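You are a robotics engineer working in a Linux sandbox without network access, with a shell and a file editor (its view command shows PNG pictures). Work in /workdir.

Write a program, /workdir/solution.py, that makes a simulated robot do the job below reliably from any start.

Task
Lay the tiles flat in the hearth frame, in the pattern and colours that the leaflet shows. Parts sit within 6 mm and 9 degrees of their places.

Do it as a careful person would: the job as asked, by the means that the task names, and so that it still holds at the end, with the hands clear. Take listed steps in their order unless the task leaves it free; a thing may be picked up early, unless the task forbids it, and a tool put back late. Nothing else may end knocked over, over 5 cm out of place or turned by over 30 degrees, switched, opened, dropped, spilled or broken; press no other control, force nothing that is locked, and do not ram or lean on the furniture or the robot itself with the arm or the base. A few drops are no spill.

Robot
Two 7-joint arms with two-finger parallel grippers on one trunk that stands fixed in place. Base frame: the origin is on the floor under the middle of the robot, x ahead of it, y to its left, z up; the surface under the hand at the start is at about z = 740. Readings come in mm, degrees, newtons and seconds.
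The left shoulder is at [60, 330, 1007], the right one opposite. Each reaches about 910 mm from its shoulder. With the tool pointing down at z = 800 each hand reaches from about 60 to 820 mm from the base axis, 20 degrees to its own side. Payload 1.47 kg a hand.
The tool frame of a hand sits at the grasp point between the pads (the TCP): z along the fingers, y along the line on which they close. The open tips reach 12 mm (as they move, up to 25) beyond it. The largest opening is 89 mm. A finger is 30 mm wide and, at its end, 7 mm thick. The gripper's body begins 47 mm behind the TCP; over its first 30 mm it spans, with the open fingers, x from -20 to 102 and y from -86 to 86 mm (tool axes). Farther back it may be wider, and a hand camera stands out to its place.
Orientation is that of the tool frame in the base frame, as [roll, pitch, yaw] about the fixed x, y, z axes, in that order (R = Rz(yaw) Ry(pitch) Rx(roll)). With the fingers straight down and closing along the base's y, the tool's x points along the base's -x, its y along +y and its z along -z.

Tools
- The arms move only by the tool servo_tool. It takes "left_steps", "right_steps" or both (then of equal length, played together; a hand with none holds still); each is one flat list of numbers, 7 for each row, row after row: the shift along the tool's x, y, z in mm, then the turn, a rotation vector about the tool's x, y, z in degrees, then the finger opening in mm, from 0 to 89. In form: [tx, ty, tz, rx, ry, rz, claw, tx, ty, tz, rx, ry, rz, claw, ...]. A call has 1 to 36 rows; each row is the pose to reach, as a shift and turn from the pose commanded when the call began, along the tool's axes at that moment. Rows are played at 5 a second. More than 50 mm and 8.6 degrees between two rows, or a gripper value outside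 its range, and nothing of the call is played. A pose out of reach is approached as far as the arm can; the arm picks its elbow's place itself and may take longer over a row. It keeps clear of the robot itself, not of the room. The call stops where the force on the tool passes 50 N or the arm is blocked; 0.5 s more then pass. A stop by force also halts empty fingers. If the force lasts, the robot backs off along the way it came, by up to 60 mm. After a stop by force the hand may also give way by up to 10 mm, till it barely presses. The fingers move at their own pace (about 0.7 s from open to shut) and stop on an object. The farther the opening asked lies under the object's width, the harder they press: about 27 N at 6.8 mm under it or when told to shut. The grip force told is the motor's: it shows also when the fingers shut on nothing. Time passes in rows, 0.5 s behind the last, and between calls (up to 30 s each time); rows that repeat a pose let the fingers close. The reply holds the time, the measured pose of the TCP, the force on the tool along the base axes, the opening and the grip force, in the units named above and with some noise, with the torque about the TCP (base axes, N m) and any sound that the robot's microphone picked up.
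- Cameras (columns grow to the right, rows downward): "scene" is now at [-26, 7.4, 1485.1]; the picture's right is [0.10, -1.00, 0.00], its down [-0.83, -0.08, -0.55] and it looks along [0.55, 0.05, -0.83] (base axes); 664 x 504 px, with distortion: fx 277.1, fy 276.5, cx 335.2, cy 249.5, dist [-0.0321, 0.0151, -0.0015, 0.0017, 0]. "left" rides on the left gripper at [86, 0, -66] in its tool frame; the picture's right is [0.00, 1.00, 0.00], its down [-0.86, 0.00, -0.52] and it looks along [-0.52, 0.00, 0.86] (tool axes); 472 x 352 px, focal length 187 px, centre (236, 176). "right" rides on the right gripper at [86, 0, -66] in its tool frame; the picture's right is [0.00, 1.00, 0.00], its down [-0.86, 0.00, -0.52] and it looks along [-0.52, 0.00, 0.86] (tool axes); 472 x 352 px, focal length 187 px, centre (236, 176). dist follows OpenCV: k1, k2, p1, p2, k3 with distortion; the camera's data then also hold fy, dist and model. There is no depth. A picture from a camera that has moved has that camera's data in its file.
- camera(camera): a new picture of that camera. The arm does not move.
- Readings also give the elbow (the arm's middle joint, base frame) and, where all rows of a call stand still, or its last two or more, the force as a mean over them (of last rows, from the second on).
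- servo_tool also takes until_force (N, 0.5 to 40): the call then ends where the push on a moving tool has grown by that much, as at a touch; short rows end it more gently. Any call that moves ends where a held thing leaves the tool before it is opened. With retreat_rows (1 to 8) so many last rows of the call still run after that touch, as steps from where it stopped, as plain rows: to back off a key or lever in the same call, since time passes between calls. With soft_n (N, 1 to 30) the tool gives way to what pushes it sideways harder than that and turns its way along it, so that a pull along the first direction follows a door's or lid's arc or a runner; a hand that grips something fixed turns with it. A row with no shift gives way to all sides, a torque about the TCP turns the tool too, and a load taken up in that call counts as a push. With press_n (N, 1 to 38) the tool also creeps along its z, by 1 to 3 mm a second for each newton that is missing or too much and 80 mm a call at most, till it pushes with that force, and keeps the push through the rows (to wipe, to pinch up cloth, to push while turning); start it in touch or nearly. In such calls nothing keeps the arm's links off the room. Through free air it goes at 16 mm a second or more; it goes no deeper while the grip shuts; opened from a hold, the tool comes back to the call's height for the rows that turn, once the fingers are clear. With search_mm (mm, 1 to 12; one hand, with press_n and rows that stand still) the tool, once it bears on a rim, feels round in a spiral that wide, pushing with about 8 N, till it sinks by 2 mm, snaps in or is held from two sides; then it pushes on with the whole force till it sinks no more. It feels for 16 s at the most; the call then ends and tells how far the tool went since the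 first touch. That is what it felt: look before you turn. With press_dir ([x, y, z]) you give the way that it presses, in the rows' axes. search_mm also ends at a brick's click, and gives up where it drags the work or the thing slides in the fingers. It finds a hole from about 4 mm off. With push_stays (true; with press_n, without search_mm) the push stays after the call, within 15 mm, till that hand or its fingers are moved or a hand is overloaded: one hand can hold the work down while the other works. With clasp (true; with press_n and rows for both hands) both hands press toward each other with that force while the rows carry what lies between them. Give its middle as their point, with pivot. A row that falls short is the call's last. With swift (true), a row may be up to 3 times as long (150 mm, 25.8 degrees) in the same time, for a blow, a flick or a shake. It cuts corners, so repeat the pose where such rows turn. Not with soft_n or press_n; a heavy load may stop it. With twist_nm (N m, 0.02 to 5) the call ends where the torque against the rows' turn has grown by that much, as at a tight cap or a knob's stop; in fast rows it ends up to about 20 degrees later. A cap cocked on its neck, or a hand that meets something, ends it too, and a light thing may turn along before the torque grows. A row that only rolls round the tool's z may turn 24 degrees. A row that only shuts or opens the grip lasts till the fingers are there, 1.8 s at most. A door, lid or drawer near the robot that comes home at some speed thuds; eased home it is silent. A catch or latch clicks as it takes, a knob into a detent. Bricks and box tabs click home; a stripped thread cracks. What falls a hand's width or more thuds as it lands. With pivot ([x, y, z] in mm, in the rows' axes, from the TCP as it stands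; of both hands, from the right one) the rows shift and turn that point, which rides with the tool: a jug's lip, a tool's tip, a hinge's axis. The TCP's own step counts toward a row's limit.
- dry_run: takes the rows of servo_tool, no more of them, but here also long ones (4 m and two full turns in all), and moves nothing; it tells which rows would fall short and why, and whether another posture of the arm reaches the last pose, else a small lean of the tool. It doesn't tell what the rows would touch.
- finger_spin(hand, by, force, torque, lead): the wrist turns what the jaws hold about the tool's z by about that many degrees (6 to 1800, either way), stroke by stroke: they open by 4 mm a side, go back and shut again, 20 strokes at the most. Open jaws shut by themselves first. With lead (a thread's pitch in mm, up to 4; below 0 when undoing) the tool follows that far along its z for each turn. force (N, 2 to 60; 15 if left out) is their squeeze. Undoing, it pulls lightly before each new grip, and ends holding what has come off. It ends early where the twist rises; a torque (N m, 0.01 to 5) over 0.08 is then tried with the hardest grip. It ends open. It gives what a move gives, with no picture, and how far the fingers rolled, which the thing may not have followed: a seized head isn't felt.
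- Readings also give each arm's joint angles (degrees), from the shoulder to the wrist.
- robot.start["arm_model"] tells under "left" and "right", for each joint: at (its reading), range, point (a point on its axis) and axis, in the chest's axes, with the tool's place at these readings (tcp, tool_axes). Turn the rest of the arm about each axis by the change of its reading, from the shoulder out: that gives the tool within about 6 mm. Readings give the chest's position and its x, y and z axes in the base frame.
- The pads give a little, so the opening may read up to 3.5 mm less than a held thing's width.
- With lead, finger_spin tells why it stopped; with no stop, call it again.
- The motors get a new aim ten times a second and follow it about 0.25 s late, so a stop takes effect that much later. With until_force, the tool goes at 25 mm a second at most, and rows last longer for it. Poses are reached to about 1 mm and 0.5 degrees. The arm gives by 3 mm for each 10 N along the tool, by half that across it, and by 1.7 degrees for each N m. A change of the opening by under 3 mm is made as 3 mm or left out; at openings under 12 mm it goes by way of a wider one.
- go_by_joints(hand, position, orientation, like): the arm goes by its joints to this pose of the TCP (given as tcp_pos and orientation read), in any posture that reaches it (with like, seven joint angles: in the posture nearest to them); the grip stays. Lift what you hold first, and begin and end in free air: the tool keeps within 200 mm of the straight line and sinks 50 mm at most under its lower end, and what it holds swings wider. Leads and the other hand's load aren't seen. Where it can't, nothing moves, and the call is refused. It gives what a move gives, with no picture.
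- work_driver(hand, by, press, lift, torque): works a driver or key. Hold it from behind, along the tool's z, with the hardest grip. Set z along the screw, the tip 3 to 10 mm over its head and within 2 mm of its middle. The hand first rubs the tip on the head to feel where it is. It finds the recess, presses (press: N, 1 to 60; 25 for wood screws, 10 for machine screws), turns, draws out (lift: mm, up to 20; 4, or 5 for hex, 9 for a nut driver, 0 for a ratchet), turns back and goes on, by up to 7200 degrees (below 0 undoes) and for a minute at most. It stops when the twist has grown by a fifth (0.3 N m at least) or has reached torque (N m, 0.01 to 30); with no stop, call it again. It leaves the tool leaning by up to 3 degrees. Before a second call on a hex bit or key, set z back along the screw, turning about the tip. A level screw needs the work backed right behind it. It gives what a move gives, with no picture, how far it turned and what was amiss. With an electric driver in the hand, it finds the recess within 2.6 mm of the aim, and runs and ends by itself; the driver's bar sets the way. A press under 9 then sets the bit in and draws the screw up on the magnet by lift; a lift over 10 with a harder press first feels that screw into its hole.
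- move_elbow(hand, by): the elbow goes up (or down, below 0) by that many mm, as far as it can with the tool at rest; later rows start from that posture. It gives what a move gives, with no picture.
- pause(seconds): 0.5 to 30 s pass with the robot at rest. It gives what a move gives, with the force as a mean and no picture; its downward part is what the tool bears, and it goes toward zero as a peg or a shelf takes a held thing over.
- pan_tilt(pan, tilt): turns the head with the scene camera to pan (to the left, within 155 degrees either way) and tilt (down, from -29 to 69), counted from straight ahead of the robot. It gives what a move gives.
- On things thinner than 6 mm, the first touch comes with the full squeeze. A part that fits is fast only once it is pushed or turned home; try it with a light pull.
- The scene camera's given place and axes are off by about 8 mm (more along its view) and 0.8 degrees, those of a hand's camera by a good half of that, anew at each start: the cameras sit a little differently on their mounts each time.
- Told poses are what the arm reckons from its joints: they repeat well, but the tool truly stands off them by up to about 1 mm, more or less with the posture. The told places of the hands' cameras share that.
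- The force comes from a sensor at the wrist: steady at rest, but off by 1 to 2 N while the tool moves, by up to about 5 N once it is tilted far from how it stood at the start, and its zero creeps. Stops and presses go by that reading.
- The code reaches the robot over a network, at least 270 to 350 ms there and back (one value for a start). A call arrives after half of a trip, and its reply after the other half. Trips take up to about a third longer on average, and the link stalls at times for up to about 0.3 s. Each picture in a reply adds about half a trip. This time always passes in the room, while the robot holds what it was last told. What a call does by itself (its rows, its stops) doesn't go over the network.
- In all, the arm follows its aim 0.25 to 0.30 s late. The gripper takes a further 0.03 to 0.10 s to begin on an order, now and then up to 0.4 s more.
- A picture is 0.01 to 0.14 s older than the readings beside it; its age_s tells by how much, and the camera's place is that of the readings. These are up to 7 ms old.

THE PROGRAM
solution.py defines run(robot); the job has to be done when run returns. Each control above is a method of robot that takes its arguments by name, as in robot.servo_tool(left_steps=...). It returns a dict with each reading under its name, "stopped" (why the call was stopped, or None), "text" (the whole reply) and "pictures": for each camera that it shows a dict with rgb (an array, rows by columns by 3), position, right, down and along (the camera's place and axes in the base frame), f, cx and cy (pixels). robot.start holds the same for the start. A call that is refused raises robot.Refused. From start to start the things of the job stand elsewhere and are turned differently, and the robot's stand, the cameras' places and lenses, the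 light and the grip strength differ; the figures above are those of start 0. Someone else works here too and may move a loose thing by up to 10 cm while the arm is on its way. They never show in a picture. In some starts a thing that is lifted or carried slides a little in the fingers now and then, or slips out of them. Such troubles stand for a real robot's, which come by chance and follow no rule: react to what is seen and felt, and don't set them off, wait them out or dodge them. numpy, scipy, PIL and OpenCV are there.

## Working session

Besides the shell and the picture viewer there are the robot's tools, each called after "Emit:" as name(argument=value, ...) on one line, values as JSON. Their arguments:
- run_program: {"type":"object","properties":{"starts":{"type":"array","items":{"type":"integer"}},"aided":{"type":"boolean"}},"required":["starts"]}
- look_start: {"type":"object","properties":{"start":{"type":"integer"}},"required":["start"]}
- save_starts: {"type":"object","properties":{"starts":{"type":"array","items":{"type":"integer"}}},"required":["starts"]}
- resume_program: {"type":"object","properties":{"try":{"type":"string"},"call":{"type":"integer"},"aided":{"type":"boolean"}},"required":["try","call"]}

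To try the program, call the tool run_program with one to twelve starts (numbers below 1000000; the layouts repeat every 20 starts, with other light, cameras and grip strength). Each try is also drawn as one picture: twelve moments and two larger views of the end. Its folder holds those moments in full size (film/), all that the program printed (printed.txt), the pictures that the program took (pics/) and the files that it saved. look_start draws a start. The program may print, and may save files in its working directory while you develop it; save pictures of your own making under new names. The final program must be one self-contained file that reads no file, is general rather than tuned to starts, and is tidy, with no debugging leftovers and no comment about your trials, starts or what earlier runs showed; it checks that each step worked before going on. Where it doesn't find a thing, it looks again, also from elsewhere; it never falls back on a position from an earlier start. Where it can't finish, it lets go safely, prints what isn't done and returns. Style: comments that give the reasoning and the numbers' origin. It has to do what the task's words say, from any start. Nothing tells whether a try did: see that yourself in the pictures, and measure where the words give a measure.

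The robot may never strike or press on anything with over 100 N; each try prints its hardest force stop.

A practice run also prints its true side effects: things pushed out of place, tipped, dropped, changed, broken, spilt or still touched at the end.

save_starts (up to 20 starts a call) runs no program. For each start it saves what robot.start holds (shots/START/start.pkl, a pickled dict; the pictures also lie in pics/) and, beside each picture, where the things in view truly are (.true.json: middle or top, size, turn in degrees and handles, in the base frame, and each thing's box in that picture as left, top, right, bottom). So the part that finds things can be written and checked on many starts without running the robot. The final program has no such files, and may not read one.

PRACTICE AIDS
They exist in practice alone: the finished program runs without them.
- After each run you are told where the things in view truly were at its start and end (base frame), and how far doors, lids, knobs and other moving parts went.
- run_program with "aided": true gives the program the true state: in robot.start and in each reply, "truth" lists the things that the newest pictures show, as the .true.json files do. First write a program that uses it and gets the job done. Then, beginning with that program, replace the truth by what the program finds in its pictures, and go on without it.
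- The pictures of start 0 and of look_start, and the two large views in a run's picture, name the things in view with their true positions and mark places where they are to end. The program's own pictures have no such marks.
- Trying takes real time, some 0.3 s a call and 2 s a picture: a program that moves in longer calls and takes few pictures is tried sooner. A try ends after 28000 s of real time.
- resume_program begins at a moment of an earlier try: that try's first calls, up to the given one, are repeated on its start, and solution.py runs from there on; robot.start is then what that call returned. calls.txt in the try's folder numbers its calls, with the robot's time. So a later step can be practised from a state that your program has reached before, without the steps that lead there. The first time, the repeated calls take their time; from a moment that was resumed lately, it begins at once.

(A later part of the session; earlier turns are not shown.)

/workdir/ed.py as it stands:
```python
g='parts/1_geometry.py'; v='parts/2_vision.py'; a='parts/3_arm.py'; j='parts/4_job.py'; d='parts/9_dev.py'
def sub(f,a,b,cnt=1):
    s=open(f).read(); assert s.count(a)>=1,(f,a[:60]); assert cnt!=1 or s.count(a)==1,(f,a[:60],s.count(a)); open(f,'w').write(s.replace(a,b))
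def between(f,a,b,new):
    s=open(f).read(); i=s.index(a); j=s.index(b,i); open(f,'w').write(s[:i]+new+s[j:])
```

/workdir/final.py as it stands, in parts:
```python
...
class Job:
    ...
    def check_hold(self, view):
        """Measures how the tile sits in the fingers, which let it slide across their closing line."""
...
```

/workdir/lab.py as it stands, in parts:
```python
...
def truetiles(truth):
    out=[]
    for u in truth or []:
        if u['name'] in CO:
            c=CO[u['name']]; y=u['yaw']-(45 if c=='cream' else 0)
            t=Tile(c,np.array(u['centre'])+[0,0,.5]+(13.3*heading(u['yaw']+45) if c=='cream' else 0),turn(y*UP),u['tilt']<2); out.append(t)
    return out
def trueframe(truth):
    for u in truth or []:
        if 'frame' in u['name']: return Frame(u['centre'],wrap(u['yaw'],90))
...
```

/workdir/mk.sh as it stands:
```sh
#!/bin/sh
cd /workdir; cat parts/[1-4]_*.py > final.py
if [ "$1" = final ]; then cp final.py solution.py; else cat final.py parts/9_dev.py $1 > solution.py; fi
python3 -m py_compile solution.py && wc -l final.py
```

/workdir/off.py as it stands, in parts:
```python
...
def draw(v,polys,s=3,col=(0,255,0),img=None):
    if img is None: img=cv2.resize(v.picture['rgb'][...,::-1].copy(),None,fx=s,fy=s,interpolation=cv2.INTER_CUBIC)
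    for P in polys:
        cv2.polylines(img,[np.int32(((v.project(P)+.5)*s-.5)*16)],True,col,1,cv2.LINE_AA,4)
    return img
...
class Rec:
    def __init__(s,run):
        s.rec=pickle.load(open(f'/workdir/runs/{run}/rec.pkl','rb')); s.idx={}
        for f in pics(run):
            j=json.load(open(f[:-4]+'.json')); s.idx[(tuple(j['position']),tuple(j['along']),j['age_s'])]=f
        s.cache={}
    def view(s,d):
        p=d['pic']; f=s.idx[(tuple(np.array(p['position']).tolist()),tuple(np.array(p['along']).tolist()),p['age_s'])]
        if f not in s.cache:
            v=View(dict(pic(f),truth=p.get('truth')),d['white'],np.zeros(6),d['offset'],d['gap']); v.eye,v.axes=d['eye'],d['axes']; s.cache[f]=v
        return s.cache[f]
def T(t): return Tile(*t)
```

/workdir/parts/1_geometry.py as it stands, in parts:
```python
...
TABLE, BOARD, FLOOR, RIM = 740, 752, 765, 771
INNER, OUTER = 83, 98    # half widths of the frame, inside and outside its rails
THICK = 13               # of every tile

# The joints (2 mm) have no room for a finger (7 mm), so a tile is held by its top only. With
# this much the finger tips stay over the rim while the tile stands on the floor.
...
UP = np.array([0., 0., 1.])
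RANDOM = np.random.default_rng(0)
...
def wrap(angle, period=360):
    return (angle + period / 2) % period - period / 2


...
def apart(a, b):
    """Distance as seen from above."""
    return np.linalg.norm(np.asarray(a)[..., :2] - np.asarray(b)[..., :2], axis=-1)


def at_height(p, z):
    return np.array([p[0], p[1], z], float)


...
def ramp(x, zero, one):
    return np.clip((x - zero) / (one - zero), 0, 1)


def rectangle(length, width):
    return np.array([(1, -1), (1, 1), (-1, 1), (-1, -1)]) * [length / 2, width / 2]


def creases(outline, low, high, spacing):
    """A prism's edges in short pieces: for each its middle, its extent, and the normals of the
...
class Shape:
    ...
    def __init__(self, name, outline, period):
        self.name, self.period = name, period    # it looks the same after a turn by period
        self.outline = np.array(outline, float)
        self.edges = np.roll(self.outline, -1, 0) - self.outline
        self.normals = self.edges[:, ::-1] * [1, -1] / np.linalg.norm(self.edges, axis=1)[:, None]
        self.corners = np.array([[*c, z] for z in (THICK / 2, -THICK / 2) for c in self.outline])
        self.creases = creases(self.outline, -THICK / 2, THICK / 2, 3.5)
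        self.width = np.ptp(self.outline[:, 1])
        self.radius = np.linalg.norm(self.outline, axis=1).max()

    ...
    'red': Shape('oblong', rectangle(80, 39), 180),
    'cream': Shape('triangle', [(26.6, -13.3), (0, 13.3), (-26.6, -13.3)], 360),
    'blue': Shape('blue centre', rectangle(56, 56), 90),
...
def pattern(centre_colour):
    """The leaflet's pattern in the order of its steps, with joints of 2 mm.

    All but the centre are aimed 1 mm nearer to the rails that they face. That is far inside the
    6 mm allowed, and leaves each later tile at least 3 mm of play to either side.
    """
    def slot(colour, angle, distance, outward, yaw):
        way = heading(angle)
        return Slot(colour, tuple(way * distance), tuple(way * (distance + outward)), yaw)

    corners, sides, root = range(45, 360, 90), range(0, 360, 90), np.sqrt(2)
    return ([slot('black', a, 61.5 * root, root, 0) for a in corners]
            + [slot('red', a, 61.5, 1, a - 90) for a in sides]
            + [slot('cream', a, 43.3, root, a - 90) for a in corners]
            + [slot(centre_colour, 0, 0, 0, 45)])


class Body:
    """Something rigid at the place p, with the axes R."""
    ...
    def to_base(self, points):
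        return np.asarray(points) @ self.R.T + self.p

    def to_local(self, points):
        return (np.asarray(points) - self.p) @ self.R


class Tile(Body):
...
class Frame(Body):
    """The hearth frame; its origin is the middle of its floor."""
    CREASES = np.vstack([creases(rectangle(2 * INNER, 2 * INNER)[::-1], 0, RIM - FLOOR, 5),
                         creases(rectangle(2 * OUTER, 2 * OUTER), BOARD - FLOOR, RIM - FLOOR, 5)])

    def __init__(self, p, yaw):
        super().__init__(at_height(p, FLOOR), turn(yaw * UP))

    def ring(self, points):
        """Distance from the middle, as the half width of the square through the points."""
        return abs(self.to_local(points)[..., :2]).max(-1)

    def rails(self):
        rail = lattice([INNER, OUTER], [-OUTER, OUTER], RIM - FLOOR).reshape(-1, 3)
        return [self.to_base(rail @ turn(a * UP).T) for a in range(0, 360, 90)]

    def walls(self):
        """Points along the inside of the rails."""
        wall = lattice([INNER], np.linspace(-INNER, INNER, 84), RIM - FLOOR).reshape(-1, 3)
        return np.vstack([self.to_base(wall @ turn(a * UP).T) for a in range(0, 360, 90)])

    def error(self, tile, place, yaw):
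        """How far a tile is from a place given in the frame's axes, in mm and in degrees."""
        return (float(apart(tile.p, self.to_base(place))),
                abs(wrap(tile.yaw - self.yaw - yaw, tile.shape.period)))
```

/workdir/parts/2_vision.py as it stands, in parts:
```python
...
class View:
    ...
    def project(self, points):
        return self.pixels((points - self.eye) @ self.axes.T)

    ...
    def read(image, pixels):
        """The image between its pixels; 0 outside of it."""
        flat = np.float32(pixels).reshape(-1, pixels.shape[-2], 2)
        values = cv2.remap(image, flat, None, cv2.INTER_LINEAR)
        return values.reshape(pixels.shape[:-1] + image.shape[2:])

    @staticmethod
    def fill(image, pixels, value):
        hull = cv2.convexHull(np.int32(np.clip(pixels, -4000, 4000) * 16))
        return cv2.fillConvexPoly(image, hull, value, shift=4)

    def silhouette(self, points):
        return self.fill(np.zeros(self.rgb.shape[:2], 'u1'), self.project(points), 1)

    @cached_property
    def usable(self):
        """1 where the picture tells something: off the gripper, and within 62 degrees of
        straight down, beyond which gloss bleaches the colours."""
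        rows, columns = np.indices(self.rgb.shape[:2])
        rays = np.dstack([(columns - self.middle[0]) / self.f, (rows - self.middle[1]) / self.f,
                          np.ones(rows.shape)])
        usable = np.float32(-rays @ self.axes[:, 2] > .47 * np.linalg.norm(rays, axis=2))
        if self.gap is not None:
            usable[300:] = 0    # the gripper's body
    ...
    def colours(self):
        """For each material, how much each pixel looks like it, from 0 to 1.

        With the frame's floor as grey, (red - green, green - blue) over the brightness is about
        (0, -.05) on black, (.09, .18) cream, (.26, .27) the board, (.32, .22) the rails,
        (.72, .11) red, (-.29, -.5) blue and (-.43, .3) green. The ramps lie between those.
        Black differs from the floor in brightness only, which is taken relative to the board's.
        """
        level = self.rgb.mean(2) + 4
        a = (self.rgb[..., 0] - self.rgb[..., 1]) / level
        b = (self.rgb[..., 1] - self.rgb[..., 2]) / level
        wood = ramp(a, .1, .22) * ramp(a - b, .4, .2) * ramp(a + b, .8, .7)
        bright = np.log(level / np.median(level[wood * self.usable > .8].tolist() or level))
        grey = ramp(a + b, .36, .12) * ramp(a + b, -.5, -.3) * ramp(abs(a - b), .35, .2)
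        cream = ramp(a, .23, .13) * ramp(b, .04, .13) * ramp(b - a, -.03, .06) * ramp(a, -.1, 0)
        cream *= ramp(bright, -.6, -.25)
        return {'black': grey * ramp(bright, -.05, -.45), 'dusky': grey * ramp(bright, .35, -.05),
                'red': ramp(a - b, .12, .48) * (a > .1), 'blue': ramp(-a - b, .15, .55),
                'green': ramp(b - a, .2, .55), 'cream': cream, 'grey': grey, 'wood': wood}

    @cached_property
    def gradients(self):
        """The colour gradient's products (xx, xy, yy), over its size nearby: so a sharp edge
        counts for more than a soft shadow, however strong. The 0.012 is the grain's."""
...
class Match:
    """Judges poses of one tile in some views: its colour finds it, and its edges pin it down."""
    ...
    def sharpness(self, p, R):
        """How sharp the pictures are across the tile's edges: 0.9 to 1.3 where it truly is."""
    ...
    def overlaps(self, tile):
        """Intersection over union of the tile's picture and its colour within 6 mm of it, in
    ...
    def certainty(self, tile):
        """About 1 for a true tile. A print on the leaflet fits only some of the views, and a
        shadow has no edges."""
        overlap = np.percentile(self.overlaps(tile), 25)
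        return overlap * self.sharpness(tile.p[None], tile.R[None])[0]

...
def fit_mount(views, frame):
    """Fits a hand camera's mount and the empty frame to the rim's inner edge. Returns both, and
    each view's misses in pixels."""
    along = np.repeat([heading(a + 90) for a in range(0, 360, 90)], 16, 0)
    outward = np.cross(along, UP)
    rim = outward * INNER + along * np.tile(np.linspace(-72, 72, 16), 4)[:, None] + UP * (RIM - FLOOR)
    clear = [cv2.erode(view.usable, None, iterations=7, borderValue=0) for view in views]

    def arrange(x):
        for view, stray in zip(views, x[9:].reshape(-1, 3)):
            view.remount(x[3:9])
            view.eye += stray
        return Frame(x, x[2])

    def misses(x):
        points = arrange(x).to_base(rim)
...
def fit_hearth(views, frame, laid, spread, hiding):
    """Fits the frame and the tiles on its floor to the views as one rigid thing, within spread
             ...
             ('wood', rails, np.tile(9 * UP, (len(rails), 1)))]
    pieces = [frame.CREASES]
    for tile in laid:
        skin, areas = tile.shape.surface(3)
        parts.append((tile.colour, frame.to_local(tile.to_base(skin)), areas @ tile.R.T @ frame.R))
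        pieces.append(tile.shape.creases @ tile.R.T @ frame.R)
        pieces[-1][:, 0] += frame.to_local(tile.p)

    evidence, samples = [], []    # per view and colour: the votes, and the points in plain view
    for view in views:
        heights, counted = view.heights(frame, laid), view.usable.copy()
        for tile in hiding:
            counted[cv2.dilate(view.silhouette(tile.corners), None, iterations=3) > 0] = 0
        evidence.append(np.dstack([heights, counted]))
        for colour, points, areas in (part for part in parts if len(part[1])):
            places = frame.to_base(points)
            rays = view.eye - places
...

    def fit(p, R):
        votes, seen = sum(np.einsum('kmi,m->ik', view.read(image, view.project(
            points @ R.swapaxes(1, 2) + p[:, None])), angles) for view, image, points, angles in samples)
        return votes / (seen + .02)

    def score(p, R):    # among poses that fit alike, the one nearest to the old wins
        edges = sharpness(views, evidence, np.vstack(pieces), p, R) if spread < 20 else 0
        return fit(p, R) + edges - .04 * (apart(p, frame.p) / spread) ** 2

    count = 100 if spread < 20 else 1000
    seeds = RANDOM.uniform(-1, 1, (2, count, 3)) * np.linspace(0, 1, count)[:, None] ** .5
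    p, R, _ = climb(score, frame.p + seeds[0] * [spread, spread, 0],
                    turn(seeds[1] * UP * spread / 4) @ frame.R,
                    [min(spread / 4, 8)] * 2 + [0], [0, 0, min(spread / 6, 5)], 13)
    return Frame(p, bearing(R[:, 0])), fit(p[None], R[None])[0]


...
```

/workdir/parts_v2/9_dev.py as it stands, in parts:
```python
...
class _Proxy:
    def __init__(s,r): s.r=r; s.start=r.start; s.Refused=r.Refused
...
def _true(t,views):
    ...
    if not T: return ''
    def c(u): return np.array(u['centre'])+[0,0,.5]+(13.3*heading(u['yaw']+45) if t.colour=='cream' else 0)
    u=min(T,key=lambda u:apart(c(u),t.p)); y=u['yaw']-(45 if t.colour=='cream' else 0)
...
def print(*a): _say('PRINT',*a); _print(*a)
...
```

```bash
cd /workdir && sed -i 's/^D={}$/D={}; _r=final.ramp; final.ramp=lambda x,a,b: 0*x if (a,b)==(3,7) else _r(x,a,b)/' g1.py && python3 g1.py; cat > z2.py <<'E'
from off import *
import sys
ims=[]
for run,col,k in (('011_start0','cream',0),('011_start0','cream',2),('011_start6','black',0)):
    R=Rec(run); H=[r for r in R.rec if r['kind']=='locate' and r['colour']==col and len(r['views'])==2]
    r=H[k]; t=T(r['out'])
    for d in r['views']:
        v=R.view(d); S=5; im=draw(v,[],S)
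        for c in v.project(t.corners): cv2.circle(im,tuple(np.int32((c+.5)*S-.5)),2,(255,0,255),-1)
        c=v.project(t.p[None])[0]*S
        ims.append(np.uint8(255*(cv2.getRectSubPix(im,(520,480),tuple(map(float,c)))/255)**.7))
cv2.imwrite('v/c.png',np.vstack([np.hstack(ims[i::2]) for i in range(2)]))
E
python3 z2.py
```

```text
black 010_start0 6 [-0.2  -0.44 -3.91  1.13  1.04  1.24] [0.41 0.24 1.34 0.89]
black 011_start0 6 [-0.29 -0.13 -3.12  0.63  1.11  1.22] [0.23 0.35 1.49 0.59]
cream 011_start0 6 [ 0.59 -0.6  -2.22  2.39  1.16  1.54] [0.13 0.19 0.7  0.59]
red 011_start0 6 [ 0.02  0.11 -2.22  0.93  1.22  1.26] [0.25 0.12 0.92 0.82]
black 011_start6 6 [-0.   -0.18 -4.39  0.91  1.23  1.39] [0.12 0.21 1.35 0.67]
black 011_start7 6 [-0.13 -0.18 -3.16  1.04  1.32  1.45] [0.05 0.19 0.71 0.34]
black 011_start12 6 [-0.14 -0.4  -2.17  0.9   1.18  1.3 ] [0.27 0.42 1.24 0.34]
red 011_start12 6 [-0.23 -0.03 -0.96  1.65  1.19  1.36] [0.31 0.21 1.63 0.92]
```

View /workdir/v/c.png

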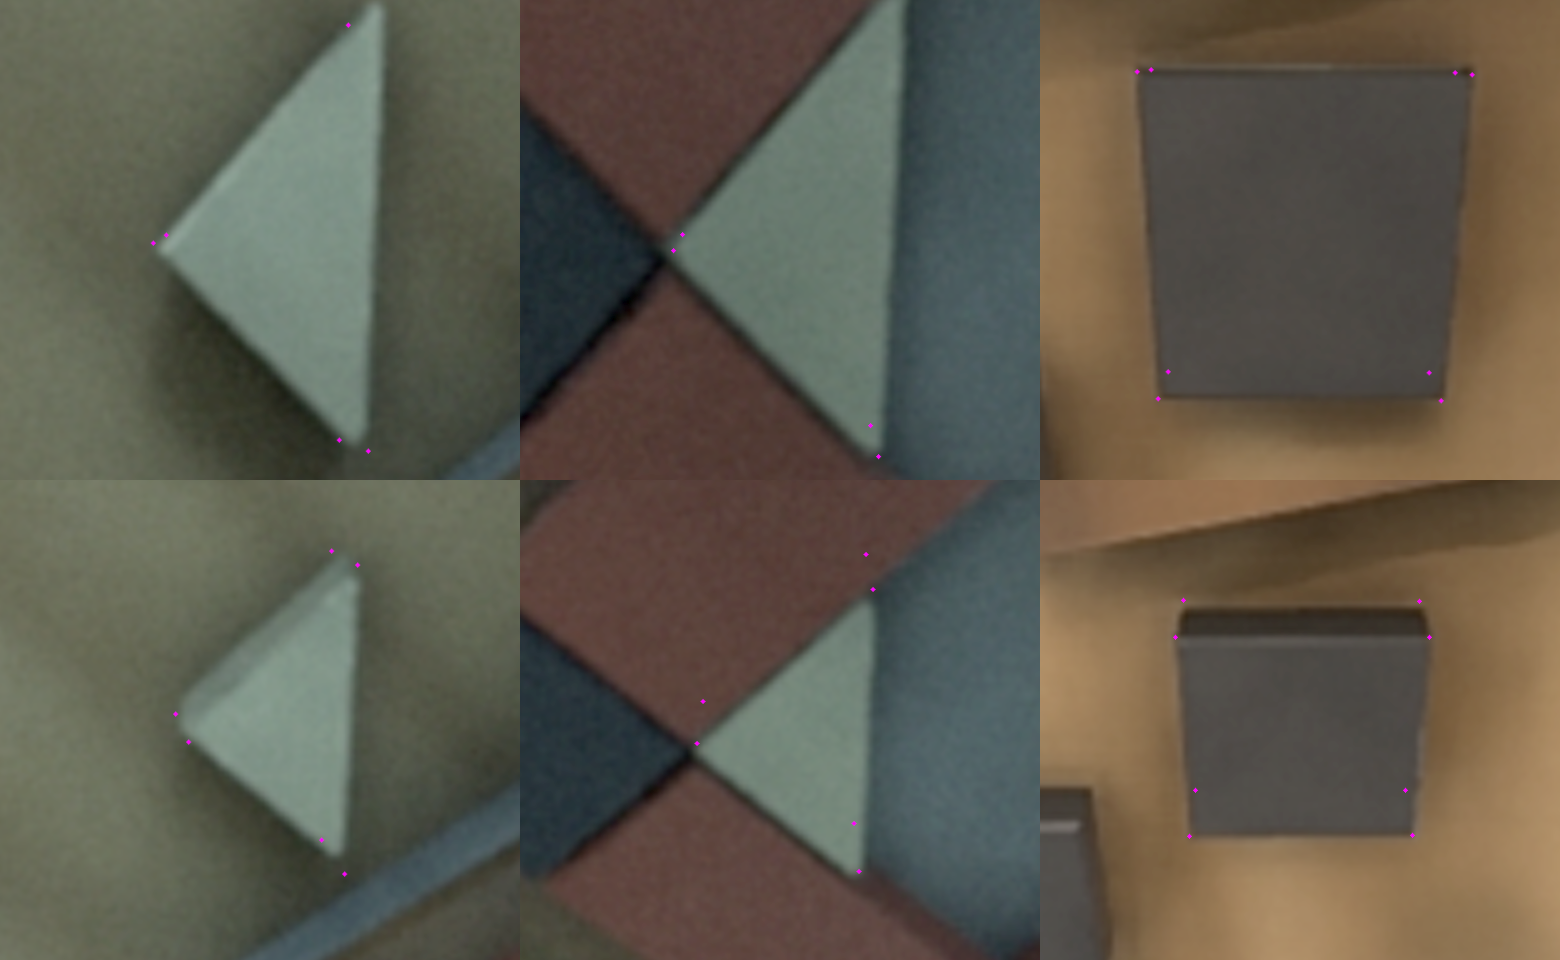

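```bash
cd /workdir && sed -i "s/v.eye,v.axes=d\['eye'\],d\['axes'\]/v.eye,v.axes=d['eye']-UP*s.dz,d['axes']/; s/        s.cache={}$/        s.cache={}; s.dz=1.8*(int(run[:3])<=11)/" off.py && python3 g1.py
```

```text
black 010_start0 6 [-0.25 -0.42 -1.83 -0.47  1.04  1.24] [0.38 0.25 0.97 0.85]
black 011_start0 6 [-0.31 -0.21 -0.69 -0.57  1.07  1.22] [0.18 0.32 1.07 0.37]
cream 011_start0 6 [ 0.45 -0.41 -1.14  0.4   1.38  1.56] [0.19 0.28 0.36 0.25]
red 011_start0 6 [-0.12 -0.04 -0.46 -0.03  1.22  1.27] [0.14 0.14 0.32 0.31]
black 011_start6 6 [-0.15 -0.18 -2.61 -0.15  1.27  1.39] [0.09 0.22 0.33 0.37]
black 011_start7 6 [-0.2  -0.32 -1.06 -0.41  1.33  1.45] [0.04 0.18 0.82 0.37]
black 011_start12 6 [-0.23 -0.48 -0.44 -0.68  1.14  1.31] [0.22 0.36 1.07 0.31]
red 011_start12 6 [-0.38 -0.03 -0.08 -0.27  1.17  1.36] [0.35 0.12 1.49 0.47]
```

```bash
cd /workdir && cat > p2.py <<'E'
from ed import *
sub(g,'''THICK = 13               # of every tile
''','''THICK = 13               # of every tile
CHAMFER = 1.5            # on all edges, as measured in close views; outlines lose half of it
''')
sub(g,"self.creases = creases(self.outline, -THICK / 2, THICK / 2, 3.5)","self.creases = creases(self.outline, (CHAMFER - THICK) / 2, (THICK - CHAMFER) / 2, 3.5)")
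sub(g,"[(26.6, -13.3), (0, 13.3), (-26.6, -13.3)]","[(27, -13.7), (0, 13.7), (-27, -13.7)]")
sub(g,"slot('cream', a, 43.3,","slot('cream', a, 43.7,")
between(g,"    CREASES = np.vstack(","    def __init__(self, p, yaw)",'''    CREASES = np.vstack([
        creases(rectangle(2 * INNER, 2 * INNER)[::-1], 0, RIM - FLOOR - CHAMFER / 2, 5),
        creases(rectangle(2 * OUTER, 2 * OUTER), BOARD - FLOOR, RIM - FLOOR - CHAMFER / 2, 5)])

''')
sub(v,'''np.tile(np.linspace(-72, 72, 16), 4)[:, None] + UP * (RIM - FLOOR)
''','''np.tile(np.linspace(-72, 72, 16), 4)[:, None]
    rim[:, 2] = RIM - FLOOR - CHAMFER
''')
between(v,"    evidence, samples = [], []","    def fit(p, R):",'''    pieces = np.vstack(pieces)
    outlines, samples = [], []    # what is in plain view: pieces of edge, and coloured points
    for view in views:
        heights, counted = view.heights(frame, laid), view.usable.copy()
        for tile in hiding:
            counted[cv2.dilate(view.silhouette(tile.corners), None, iterations=3) > 0] = 0
        blocked = np.where(cv2.erode(counted, None, iterations=3, borderValue=0), heights, 1e4)

        def plain(points):
            places = frame.to_base(points)
            hidden_below = view.read(blocked + 1, view.project(places))    # 0 outside the picture
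            return (hidden_below > 0) & (places[:, 2] > hidden_below - 2.5)

        if (shown := plain(pieces[:, 0])).any():
            outlines.append((view, pieces[shown]))
        for colour, points, areas in (part for part in parts if len(part[1])):
            rays = frame.to_local(view.eye) - points
            angles = (rays * areas).sum(1) / np.linalg.norm(rays, axis=1) ** 3
            if (shown := plain(points) & (angles > 0)).any():
                votes = cv2.GaussianBlur(2 * view.colours[colour] - 1, (0, 0), 1.2)
                samples.append((view, np.dstack([votes * counted, counted]), points[shown], angles[shown]))

''')
between(v,"    def score(p, R):    # among poses that fit alike","    count = 100 if",'''    def sharpness(p, R):
        length, total = sum(np.sum(view.edges(shown, p, R)[1:], 2) for view, shown in outlines)
        return total / (length + 20)

    def score(p, R):    # among poses that fit alike, the one nearest to the old wins
        edges = 2 * sharpness(p, R) if spread < 20 else 0
        return fit(p, R) + edges - .04 * (apart(p, frame.p) / spread) ** 2

''')
between(v,"        With the frame's floor as grey","    @cached_property\n    def gradients",'''        With the frame's floor as grey, (red - green, green - blue) over the brightness is about
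        (0, -.05) on black, (.07, .17) cream, (.26, .27) the board, (.32, .23) the rails,
        (.72, .11) red, (-.27, -.5) blue and (-.42, .31) green. The ramps lie between those.
        """
        level = self.rgb.mean(2) + 4
        a = (self.rgb[..., 0] - self.rgb[..., 1]) / level
        b = (self.rgb[..., 1] - self.rgb[..., 2]) / level
        wood = ramp(a, .1, .22) * ramp(a - b, .4, .2) * ramp(a + b, .8, .7)
        bright = np.log(level / np.median(level[wood * self.usable > .8].tolist() or level))
        grey = ramp(a + b, .36, .12) * ramp(a + b, -.5, -.3) * ramp(abs(a - b), .35, .2)
        cream = ramp(a, .23, .13) * ramp(b, .04, .13) * ramp(b - a, -.03, .06) * ramp(a, -.1, 0)
        # A black tile's glossy top can be as bright as the floor, but is bluer; its sides are
        # darker than any shadow. This measure is 0 +- .015 on the floor and .09 on such a tile.
        cool = .6 * a - b - .06 * bright - .11 * np.minimum(bright + .5, 0)
        return {'black': grey * ramp(cool, .015, .055), 'dusky': grey * ramp(bright, .35, -.05),
                'red': ramp(a - b, .12, .48) * (a > .1), 'blue': ramp(-a - b, .15, .55),
                'green': ramp(b - a, .2, .55), 'cream': cream * ramp(bright, -1.1, -.7),
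                'grey': grey, 'wood': wood}

''')
E
python3 p2.py; ./mk.sh; sed -i 's/13\.3\*heading/13.7*heading/' lab.py e1.py parts/9_dev.py; cat > ev_h.py <<'E'
# evaluate frame tracking against truth
from off import *
from lab import trueframe,truetiles
import sys,time
np.set_printoptions(precision=1,suppress=True)
for run in sys.argv[1:]:
    R=Rec(run); out={}
    for r in R.rec:
        if r['kind']!='hearth' or r['spread']>20: continue
        R.cache={}; V=[R.view(d) for d in r['views']]; tf=trueframe(V[-1].picture['truth'])
        if tf is None: continue
        tt=truetiles(V[-1].picture['truth'])
        # prior: the truth, disturbed
        laid=[];hid=[T(t) for t in r['hiding']]
        fr=Frame(tf.p+np.r_[RANDOM.normal(0,1.5,2),0],tf.yaw+RANDOM.normal(0,.7))
        for t in r['laid']:
            t=T(t); u=min([u for u in tt if u.colour==t.colour],key=lambda u:apart(u.p,t.p),default=t)
            if apart(u.p,t.p)>8: u=t
            laid.append(Tile(t.colour,at_height(fr.to_base(tf.to_local(u.p)),FLOOR+6.5),fr.R@tf.R.T@u.R,True))
        t0=time.time(); f,fit=fit_hearth(V,fr,laid,r['spread'],hid)
        ref=V[0].eye*[1,1,0]; near=min([t.p for t in hid if tf.ring(t.p)<90] or [tf.p],key=lambda p:apart(p,ref))
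        e=f.to_base(tf.to_local(near))-near
        out.setdefault(len(V),[]).append([r['n'],e[0],e[1],wrap(f.yaw-tf.yaw,90),fit*10,time.time()-t0])
    for k,x in sorted(out.items()):
        x=np.array(x); print(run,k,len(x),'mean',x.mean(0)[1:],'std',x.std(0)[1:4],'minfit',x[:,4].min().round(1),'worst',x[np.linalg.norm(x[:,1:3]-np.median(x[:,1:3],0),axis=1).argmax(),:4])
E
time python3 ev_h.py 011_start0 011_start6 011_start7 011_start12
```

```text
1454 final.py
011_start0 1 11 mean [ 0.2  1.5 -0.   8.8  0.3] std [1.  0.5 0.4] minfit 7.7 worst [204.    2.1   1.1  -0.9]
011_start0 2 31 mean [ 0.7  1.7 -0.1  8.8  0.6] std [0.6 0.6 0.2] minfit 7.7 worst [255.   -0.3   2.8   0.2]
011_start0 4 22 mean [ 0.7  1.6 -0.1  9.   1.5] std [0.3 0.2 0.1] minfit 8.9 worst [581.    0.1   2.3   0. ]
011_start0 5 20 mean [ 0.9  1.6 -0.1  8.3  1.7] std [0.2 0.2 0.1] minfit 7.8 worst [159.    0.5   1.1  -0.2]
011_start6 1 19 mean [-0.1 -0.4  0.4  9.3  0.3] std [0.9 1.3 0.5] minfit 8.9 worst [219.   -3.2  -1.8   1.5]
011_start6 2 7 mean [0.5 0.1 0.  9.6 0.4] std [0.6 0.5 0.3] minfit 9.3 worst [123.   -0.5   0.7  -0.1]
011_start6 4 12 mean [0.1 0.7 0.1 9.5 1.2] std [0.1 0.  0.1] minfit 9.4 worst [486.    0.3   0.8   0.1]
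011_start6 5 13 mean [0.2 0.7 0.1 9.  1.5] std [0.1 0.2 0.1] minfit 8.9 worst [55.   0.6  1.  -0.1]
011_start7 1 3 mean [-0.3 -1.7  0.3  9.3  0.2] std [0.6 0.4 0.4] minfit 9.0 worst [102.    0.6  -2.1   0.5]
011_start7 2 10 mean [-0.2 -1.4 -0.   9.5  0.4] std [0.5 0.4 0.1] minfit 9.3 worst [466.   -1.   -0.6  -0.2]
011_start7 4 13 mean [-0.8 -1.1  0.1  9.3  1.1] std [0.2 0.1 0.1] minfit 8.9 worst [392.   -0.5  -1.1   0.1]
011_start7 5 14 mean [-0.8 -1.1  0.1  8.7  1.2] std [0.2 0.1 0.1] minfit 8.3 worst [297.   -0.5  -1.2   0.3]
011_start12 1 7 mean [-0.8 -1.3  0.   8.4  0.2] std [1.3 1.4 0.3] minfit 7.2 worst [165.   -0.9   2.1   0.5]
011_start12 2 23 mean [-0.6 -1.5  0.   8.9  0.5] std [0.7 0.5 0.3] minfit 7.1 worst [290.   -2.2  -0.4   0.8]
011_start12 4 14 mean [-0.5 -0.9 -0.1  9.2  1.4] std [0.1 0.1 0.1] minfit 9.1 worst [137.   -0.7  -1.2  -0.1]
011_start12 5 15 mean [-0.4 -0.9  0.   8.4  1.5] std [0.1 0.2 0.1] minfit 8.3 worst [129.   -0.3  -1.4  -0.2]
real	3m50.925s
user	3m50.297s
sys	0m1.076s
```

```bash
cd /workdir && cat > ev_o.py <<'E'
# hover pictures: held tile and frame against truth, in tool axes
from off import *
from lab import trueframe,truetiles
import sys,time,final,types
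np.set_printoptions(precision=1,suppress=True)
CL=[]; _c=final.climb
def climb(*a,**k): r=_c(*a,**k); CL.append(r); return r
final.climb=climb
for run in sys.argv[1:]:
    R=Rec(run)
    for r in R.rec:
        if r['kind']!='hold': continue
        R.cache={}; v=R.view(r['views'][0]); tf=trueframe(v.picture['truth']); t=T(r['tile']); tt=truetiles(v.picture['truth']); O=[T(o) for o in r['others']]
        arm=Body(*r['arm']); arm.holding=t; fr=Frame(*r['frame'])
        job=types.SimpleNamespace(arm=arm,frame=fr,carried=lambda:t,others=lambda x:O)
        try: Job.check_hold(job,v); ok=''
        except Mishap: ok='ASKEW'
        seen=Tile(t.colour,*CL[-1][:2]); m=Match(t.colour,[v],fr,O)
        c=[u for u in tt if u.colour==t.colour and apart(u.p,t.p)<30 and u.p[2]>783]
        s=f"{run[4:]} {r['n']} {t.colour} slide {(seen.p-t.p)@arm.R} pitch {np.linalg.norm(seen.tilt):.0f} ov {m.overlaps(seen)[0]:.2f} cert {m.certainty(seen):.2f} {ok}"
        if c and tf is not None:
            u=c[0]; f0=Frame(tf.p+np.r_[RANDOM.normal(0,1.5,2),0],tf.yaw+RANDOM.normal(0,.7))
            laid=[Tile(w.colour,at_height(f0.to_base(tf.to_local(w.p)),FLOOR+6.5),f0.R@tf.R.T@w.R,True) for w in tt if w.flat and tf.ring(w.p)<83 and w.p[2]<775]
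            f,fit=fit_hearth([v],f0,laid,8,[seen]+[o for o in O if not(o.flat and fr.ring(o.p)<83)])
            ef=f.to_base(tf.to_local(u.p))-u.p
            s+=f" | tile {((seen.p-u.p)@arm.R)} frame {(ef@arm.R)[:2]} {wrap(f.yaw-tf.yaw,90):.1f} REL {((seen.p-u.p-ef)@arm.R)[:2]}"
        print(s)
E
time python3 ev_o.py 011_start0 011_start6 011_start7 011_start12
```

```text
start0 65 black slide [-0.7  0.8  0.2] pitch 3 ov 0.93 cert 1.34  | tile [ 1.1 -0.2  0.9] frame [2.6 0.8] -0.2 REL [-1.5 -1. ]
start0 90 black slide [-0.5 -0.3 -0.4] pitch 4 ov 0.90 cert 1.25  | tile [ 1.1 -1.2 -0.3] frame [ 1.4 -1.3] -0.2 REL [-0.3  0. ]
start0 124 black slide [-0.9 -0.   0.2] pitch 3 ov 0.90 cert 1.32  | tile [ 0.2 -1.2  1.1] frame [-1.5 -0.6] 0.6 REL [ 1.7 -0.7]
start0 143 black slide [-1.4 -0.5  0.7] pitch 1 ov 0.88 cert 1.01  | tile [-1.6  0.4  0.7] frame [-2.   0.3] 0.5 REL [0.4 0.2]
start0 204 black slide [-0.2  0.2 -0.5] pitch 3 ov 0.93 cert 1.17  | tile [-0.5  1.4 -0.2] frame [-2.  1.] -0.9 REL [1.5 0.4]
start0 224 red slide [-0.2 -0.8  0. ] pitch 1 ov 0.81 cert 1.00  | tile [-1.3 -0.9  0.8] frame [-1. -1.] -0.2 REL [-0.3  0.1]
start0 246 red slide [ 0.8  0.4 -0.3] pitch 1 ov 0.97 cert 1.18  | tile [ 2.3  0.4 -0.3] frame [ 2.3 -0.3] 0.0 REL [0.  0.6]
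start0 266 red slide [ 1.   1.2 -0.7] pitch 1 ov 0.98 cert 1.27  | tile [ 0.6  1.1 -0.7] frame [0.2 1.1] -0.1 REL [ 0.5 -0. ]
start0 471 red slide [ 0.8  0.9 -0.1] pitch 1 ov 0.98 cert 1.18  | tile [-0.1  1.   0.6] frame [0.8 1.6] 0.1 REL [-0.9 -0.6]
start0 513 cream slide [-0.1  0.2 -0.3] pitch 5 ov 0.86 cert 1.01  | tile [-1.6  1.1  0.1] frame [-0.5  1.5] 0.2 REL [-1.  -0.5]
start0 539 cream slide [-0.   0.6 -0.1] pitch 5 ov 0.85 cert 1.01  | tile [-0.5 -1.7 -0.1] frame [-0.8 -1.6] 0.3 REL [ 0.4 -0. ]
start0 568 cream slide [-0.3  0.6 -0.6] pitch 2 ov 0.87 cert 0.97  | tile [ 1.4  0.3 -0.2] frame [1.7 1.3] 0.0 REL [-0.3 -1. ]
start0 596 cream slide [ 2.7  0.8 -0.1] pitch 2 ov 0.52 cert 0.54 ASKEW | tile [3.2 0.6 0. ] frame [ 2.2 -0.5] -0.0 REL [1.1 1.1]
start0 634 cream slide [ 1.8  0.1 -0.1] pitch 1 ov 0.49 cert 0.50 ASKEW | tile [1.9 0.1 0.3] frame [ 2.  -0.7] -0.0 REL [-0.1  0.8]
start0 753 cream slide [ 1.6  0.4 -0. ] pitch 1 ov 0.49 cert 0.50 ASKEW | tile [2.7 0.5 0.9] frame [ 2.2 -0.8] -0.1 REL [0.4 1.3]
start0 795 cream slide [2.  0.5 0. ] pitch 2 ov 0.56 cert 0.57  | tile [3.  0.1 0.2] frame [ 2.2 -0.9] -0.2 REL [0.8 1. ]
start0 871 cream slide [ 1.3 -0.6 -0.1] pitch 2 ov 0.54 cert 0.49 ASKEW | tile [2.6 0.6 0.6] frame [ 2.1 -0.8] 0.1 REL [0.5 1.4]
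start0 913 cream slide [1.1 0.2 0.3] pitch 3 ov 0.51 cert 0.51 ASKEW | tile [2.5 0.5 1. ] frame [ 2.3 -1. ] -0.1 REL [0.2 1.5]
start0 1042 cream slide [ 1.  -0.1  0.3] pitch 1 ov 0.50 cert 0.51 ASKEW | tile [ 2.1 -0.4  1.2] frame [ 2.4 -0.1] -0.0 REL [-0.3 -0.3]
start0 1091 cream slide [ 1.5  0.6 -0.1] pitch 2 ov 0.52 cert 0.53 ASKEW | tile [2.  0.7 0.8] frame [ 1.9 -0.8] -0.3 REL [0.  1.5]
start6 67 black slide [ 0.6 -1.3 -0.1] pitch 3 ov 0.95 cert 1.53  | tile [1.  0.3 0.4] frame [1.2 0.6] 0.1 REL [-0.2 -0.3]
start6 105 black slide [-0.8  0.3 -0.7] pitch 4 ov 0.95 cert 1.68  | tile [0.5 1.9 0.1] frame [-1.7 -0.6] -1.1 REL [2.2 2.5]
start6 143 black slide [-1.2 -0.9  0.1] pitch 3 ov 0.92 cert 1.28  | tile [-0.2 -1.3  1. ] frame [-1.2  0.8] 1.0 REL [ 1.  -2.2]
start6 210 black slide [-0.9 -0.7  0.3] pitch 1 ov 0.78 cert 1.04  | tile [ 0.  -1.2  0.8] frame [-0.3  0.2] 0.6 REL [ 0.3 -1.4]
start6 214 black slide [16.7  0.9  0.1] pitch 4 ov 0.79 cert 0.43 ASKEW | tile [18.   1.4  0.1] frame [-2.7  1.2] 1.3 REL [20.7  0.1]
start6 219 black slide [-1.1 -0.8 -0. ] pitch 2 ov 0.75 cert 0.97  | tile [-0.2 -0.5  0.4] frame [ 0.4 -0. ] 0.1 REL [-0.6 -0.4]
start6 224 black slide [-0.9 -0.6  0.5] pitch 2 ov 0.78 cert 1.03  | tile [ 0.5 -0.9  1. ] frame [0.2 0.6] 0.5 REL [ 0.3 -1.5]
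start6 264 black slide [-0.6 -0.9  0.1] pitch 2 ov 0.76 cert 0.99  | tile [-0.2 -0.9  0.4] frame [0.6 0.2] 0.3 REL [-0.8 -1.1]
start6 268 black slide [-1.2 -0.8  0.7] pitch 2 ov 0.77 cert 1.04  | tile [-0.3 -0.5  1.1] frame [0.4 0.2] 0.3 REL [-0.7 -0.7]
start6 272 black slide [-1.4 -0.8  0.6] pitch 1 ov 0.76 cert 1.10  | tile [ 0.  -1.   0.7] frame [0.6 0.1] 0.3 REL [-0.6 -1.1]
start6 276 black slide [-1.3 -0.7  0.6] pitch 3 ov 0.76 cert 0.99  | tile [-0.1 -0.9  0.7] frame [0.7 0.2] 0.2 REL [-0.7 -1.1]
start6 317 black slide [15.5  0.9  0.1] pitch 6 ov 0.82 cert 0.71  | tile [17.9  0.7  0.3] frame [-0.3  0.6] 0.7 REL [18.2  0.1]
start6 420 black slide [-0.6 -0.8  0.2] pitch 1 ov 0.76 cert 0.97  | tile [-0.2 -0.5  0.5] frame [0.5 0.1] 0.4 REL [-0.7 -0.6]
start6 424 black slide [-0.2 -0.7 -0.5] pitch 2 ov 0.76 cert 1.02  | tile [-0.1 -0.4 -0.7] frame [0.3 0. ] 0.3 REL [-0.4 -0.4]
start6 430 black slide [-0.8 -0.9 -0.3] pitch 1 ov 0.78 cert 1.03  | tile [-0.2 -0.5  0. ] frame [0.3 0.1] 0.4 REL [-0.5 -0.5]
start6 434 black slide [-0.9 -0.9  0.2] pitch 3 ov 0.76 cert 0.96  | tile [ 0.1 -1.   0.2] frame [0.4 0.2] 0.4 REL [-0.3 -1.2]
start6 520 black slide [0.  0.7 0. ] pitch 1 ov 0.83 cert 1.22  | tile [-1.3 -0.4  0.6] frame [-1.8  0.1] 0.3 REL [ 0.5 -0.6]
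start6 525 black slide [-0.5  1.   0.2] pitch 1 ov 0.83 cert 1.24  | tile [-1.1 -0.6  0.3] frame [ 0.3 -0.2] -0.0 REL [-1.4 -0.4]
start6 529 black slide [-0.7  0.9  0.3] pitch 1 ov 0.83 cert 1.25  | tile [-1.6 -1.3  0.2] frame [-1.9 -0.3] 0.2 REL [ 0.3 -1. ]
start6 534 black slide [-0.3  1.   0.3] pitch 1 ov 0.84 cert 1.24  | tile [-0.9 -1.   0.7] frame [ 1.  -0.6] -0.1 REL [-1.9 -0.3]
start7 65 black slide [-1.2  0.2 -0.5] pitch 3 ov 0.95 cert 1.56  | tile [-1.5 -1.3 -0.3] frame [-1.1 -0.5] -0.2 REL [-0.5 -0.8]
start7 102 black slide [-0.2  0.5 -0.8] pitch 3 ov 0.94 cert 1.57  | tile [-1.3 -1.5 -0.3] frame [-2.2  0.6] 0.5 REL [ 0.8 -2.1]
start7 168 black slide [-0.2  0.2  0.9] pitch 0 ov 0.93 cert 1.30  | tile [-1.  -0.3  1.5] frame [-1.2  1.9] 0.7 REL [ 0.2 -2.2]
start7 257 black slide [-0.9  0.5  0.6] pitch 1 ov 0.75 cert 0.90  | tile [-1.2 -0.3  0.9] frame [-0.7  1.8] 0.5 REL [-0.6 -2.1]
start12 67 black slide [-0.5 -0.2 -0.2] pitch 3 ov 0.92 cert 1.26  | tile [-0.   0.4  0.2] frame [-3.5  1.8] -0.0 REL [ 3.5 -1.5]
start12 88 black slide [-0.8 -0.2 -0.6] pitch 3 ov 0.94 cert 1.37  | tile [-0.7  0.  -0.2] frame [-1.6 -1. ] -0.7 REL [0.9 1. ]
start12 165 black slide [-0.9 -0.1  0. ] pitch 0 ov 0.94 cert 1.28  | tile [ 1.4 -0.5  0.1] frame [ 3.5 -0.3] -0.5 REL [-2.2 -0.2]
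start12 203 black slide [-0.7 -0.4 -0. ] pitch 3 ov 0.85 cert 1.16  | tile [0.1 0.8 0.7] frame [1.1 1.1] -0.2 REL [-1.  -0.3]
start12 222 red slide [ 1.5  1.1 -0.2] pitch 1 ov 0.91 cert 1.10  | tile [1.8 0.7 0.6] frame [2.5 1. ] -0.0 REL [-0.7 -0.3]
start12 243 red slide [0.1 0.7 0.2] pitch 1 ov 0.95 cert 1.05  | tile [1.8 0.5 0.3] frame [2.4 1.1] 0.2 REL [-0.6 -0.6]
start12 330 red slide [0.9 1.4 0.1] pitch 1 ov 0.98 cert 1.21  | tile [-0.3  0.7  0. ] frame [0.8 1.4] -0.0 REL [-1.1 -0.7]
real	0m17.562s
user	0m18.767s
sys	0m0.136s
```

```bash
cd /workdir && cat > z3.py <<'E'
from off import *
from lab import trueframe,truetiles
import sys
ims=[]
for run,n in (('011_start12',67),('011_start6',105),('011_start0',634)):
    R=Rec(run); r=[r for r in R.rec if r['kind']=='hold' and r['n']==n][0]
    v=R.view(r['views'][0]); tf=trueframe(v.picture['truth']); t=T(r['tile'])
    f=fit_hearth([v],tf,[w for w in truetiles(v.picture['truth']) if w.flat and tf.ring(w.p)<83 and w.p[2]<775],8,[t])[0]
    im=np.uint8(255*(draw(v,[],2)/255)**.7)
    im=draw(v,[f.to_base(np.c_[rectangle(2*a,2*a),[z]*4]) for a,z in((83,5.2),(83,0),(98,5.2))],2,img=im)
    G=v.gradients; m=np.sqrt(G[...,0]+G[...,2]) if t.colour!='cream' else v.colours['cream']*2
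    g=cv2.cvtColor(cv2.resize(np.uint8(np.clip(m*120*(.4+.6*v.usable),0,255)),None,fx=2,fy=2),cv2.COLOR_GRAY2BGR)
    ims.append(np.hstack([im,g])[:560])
cv2.imwrite('v/c.png',np.vstack(ims))
E
python3 z3.py
```

```text
(no output)
```

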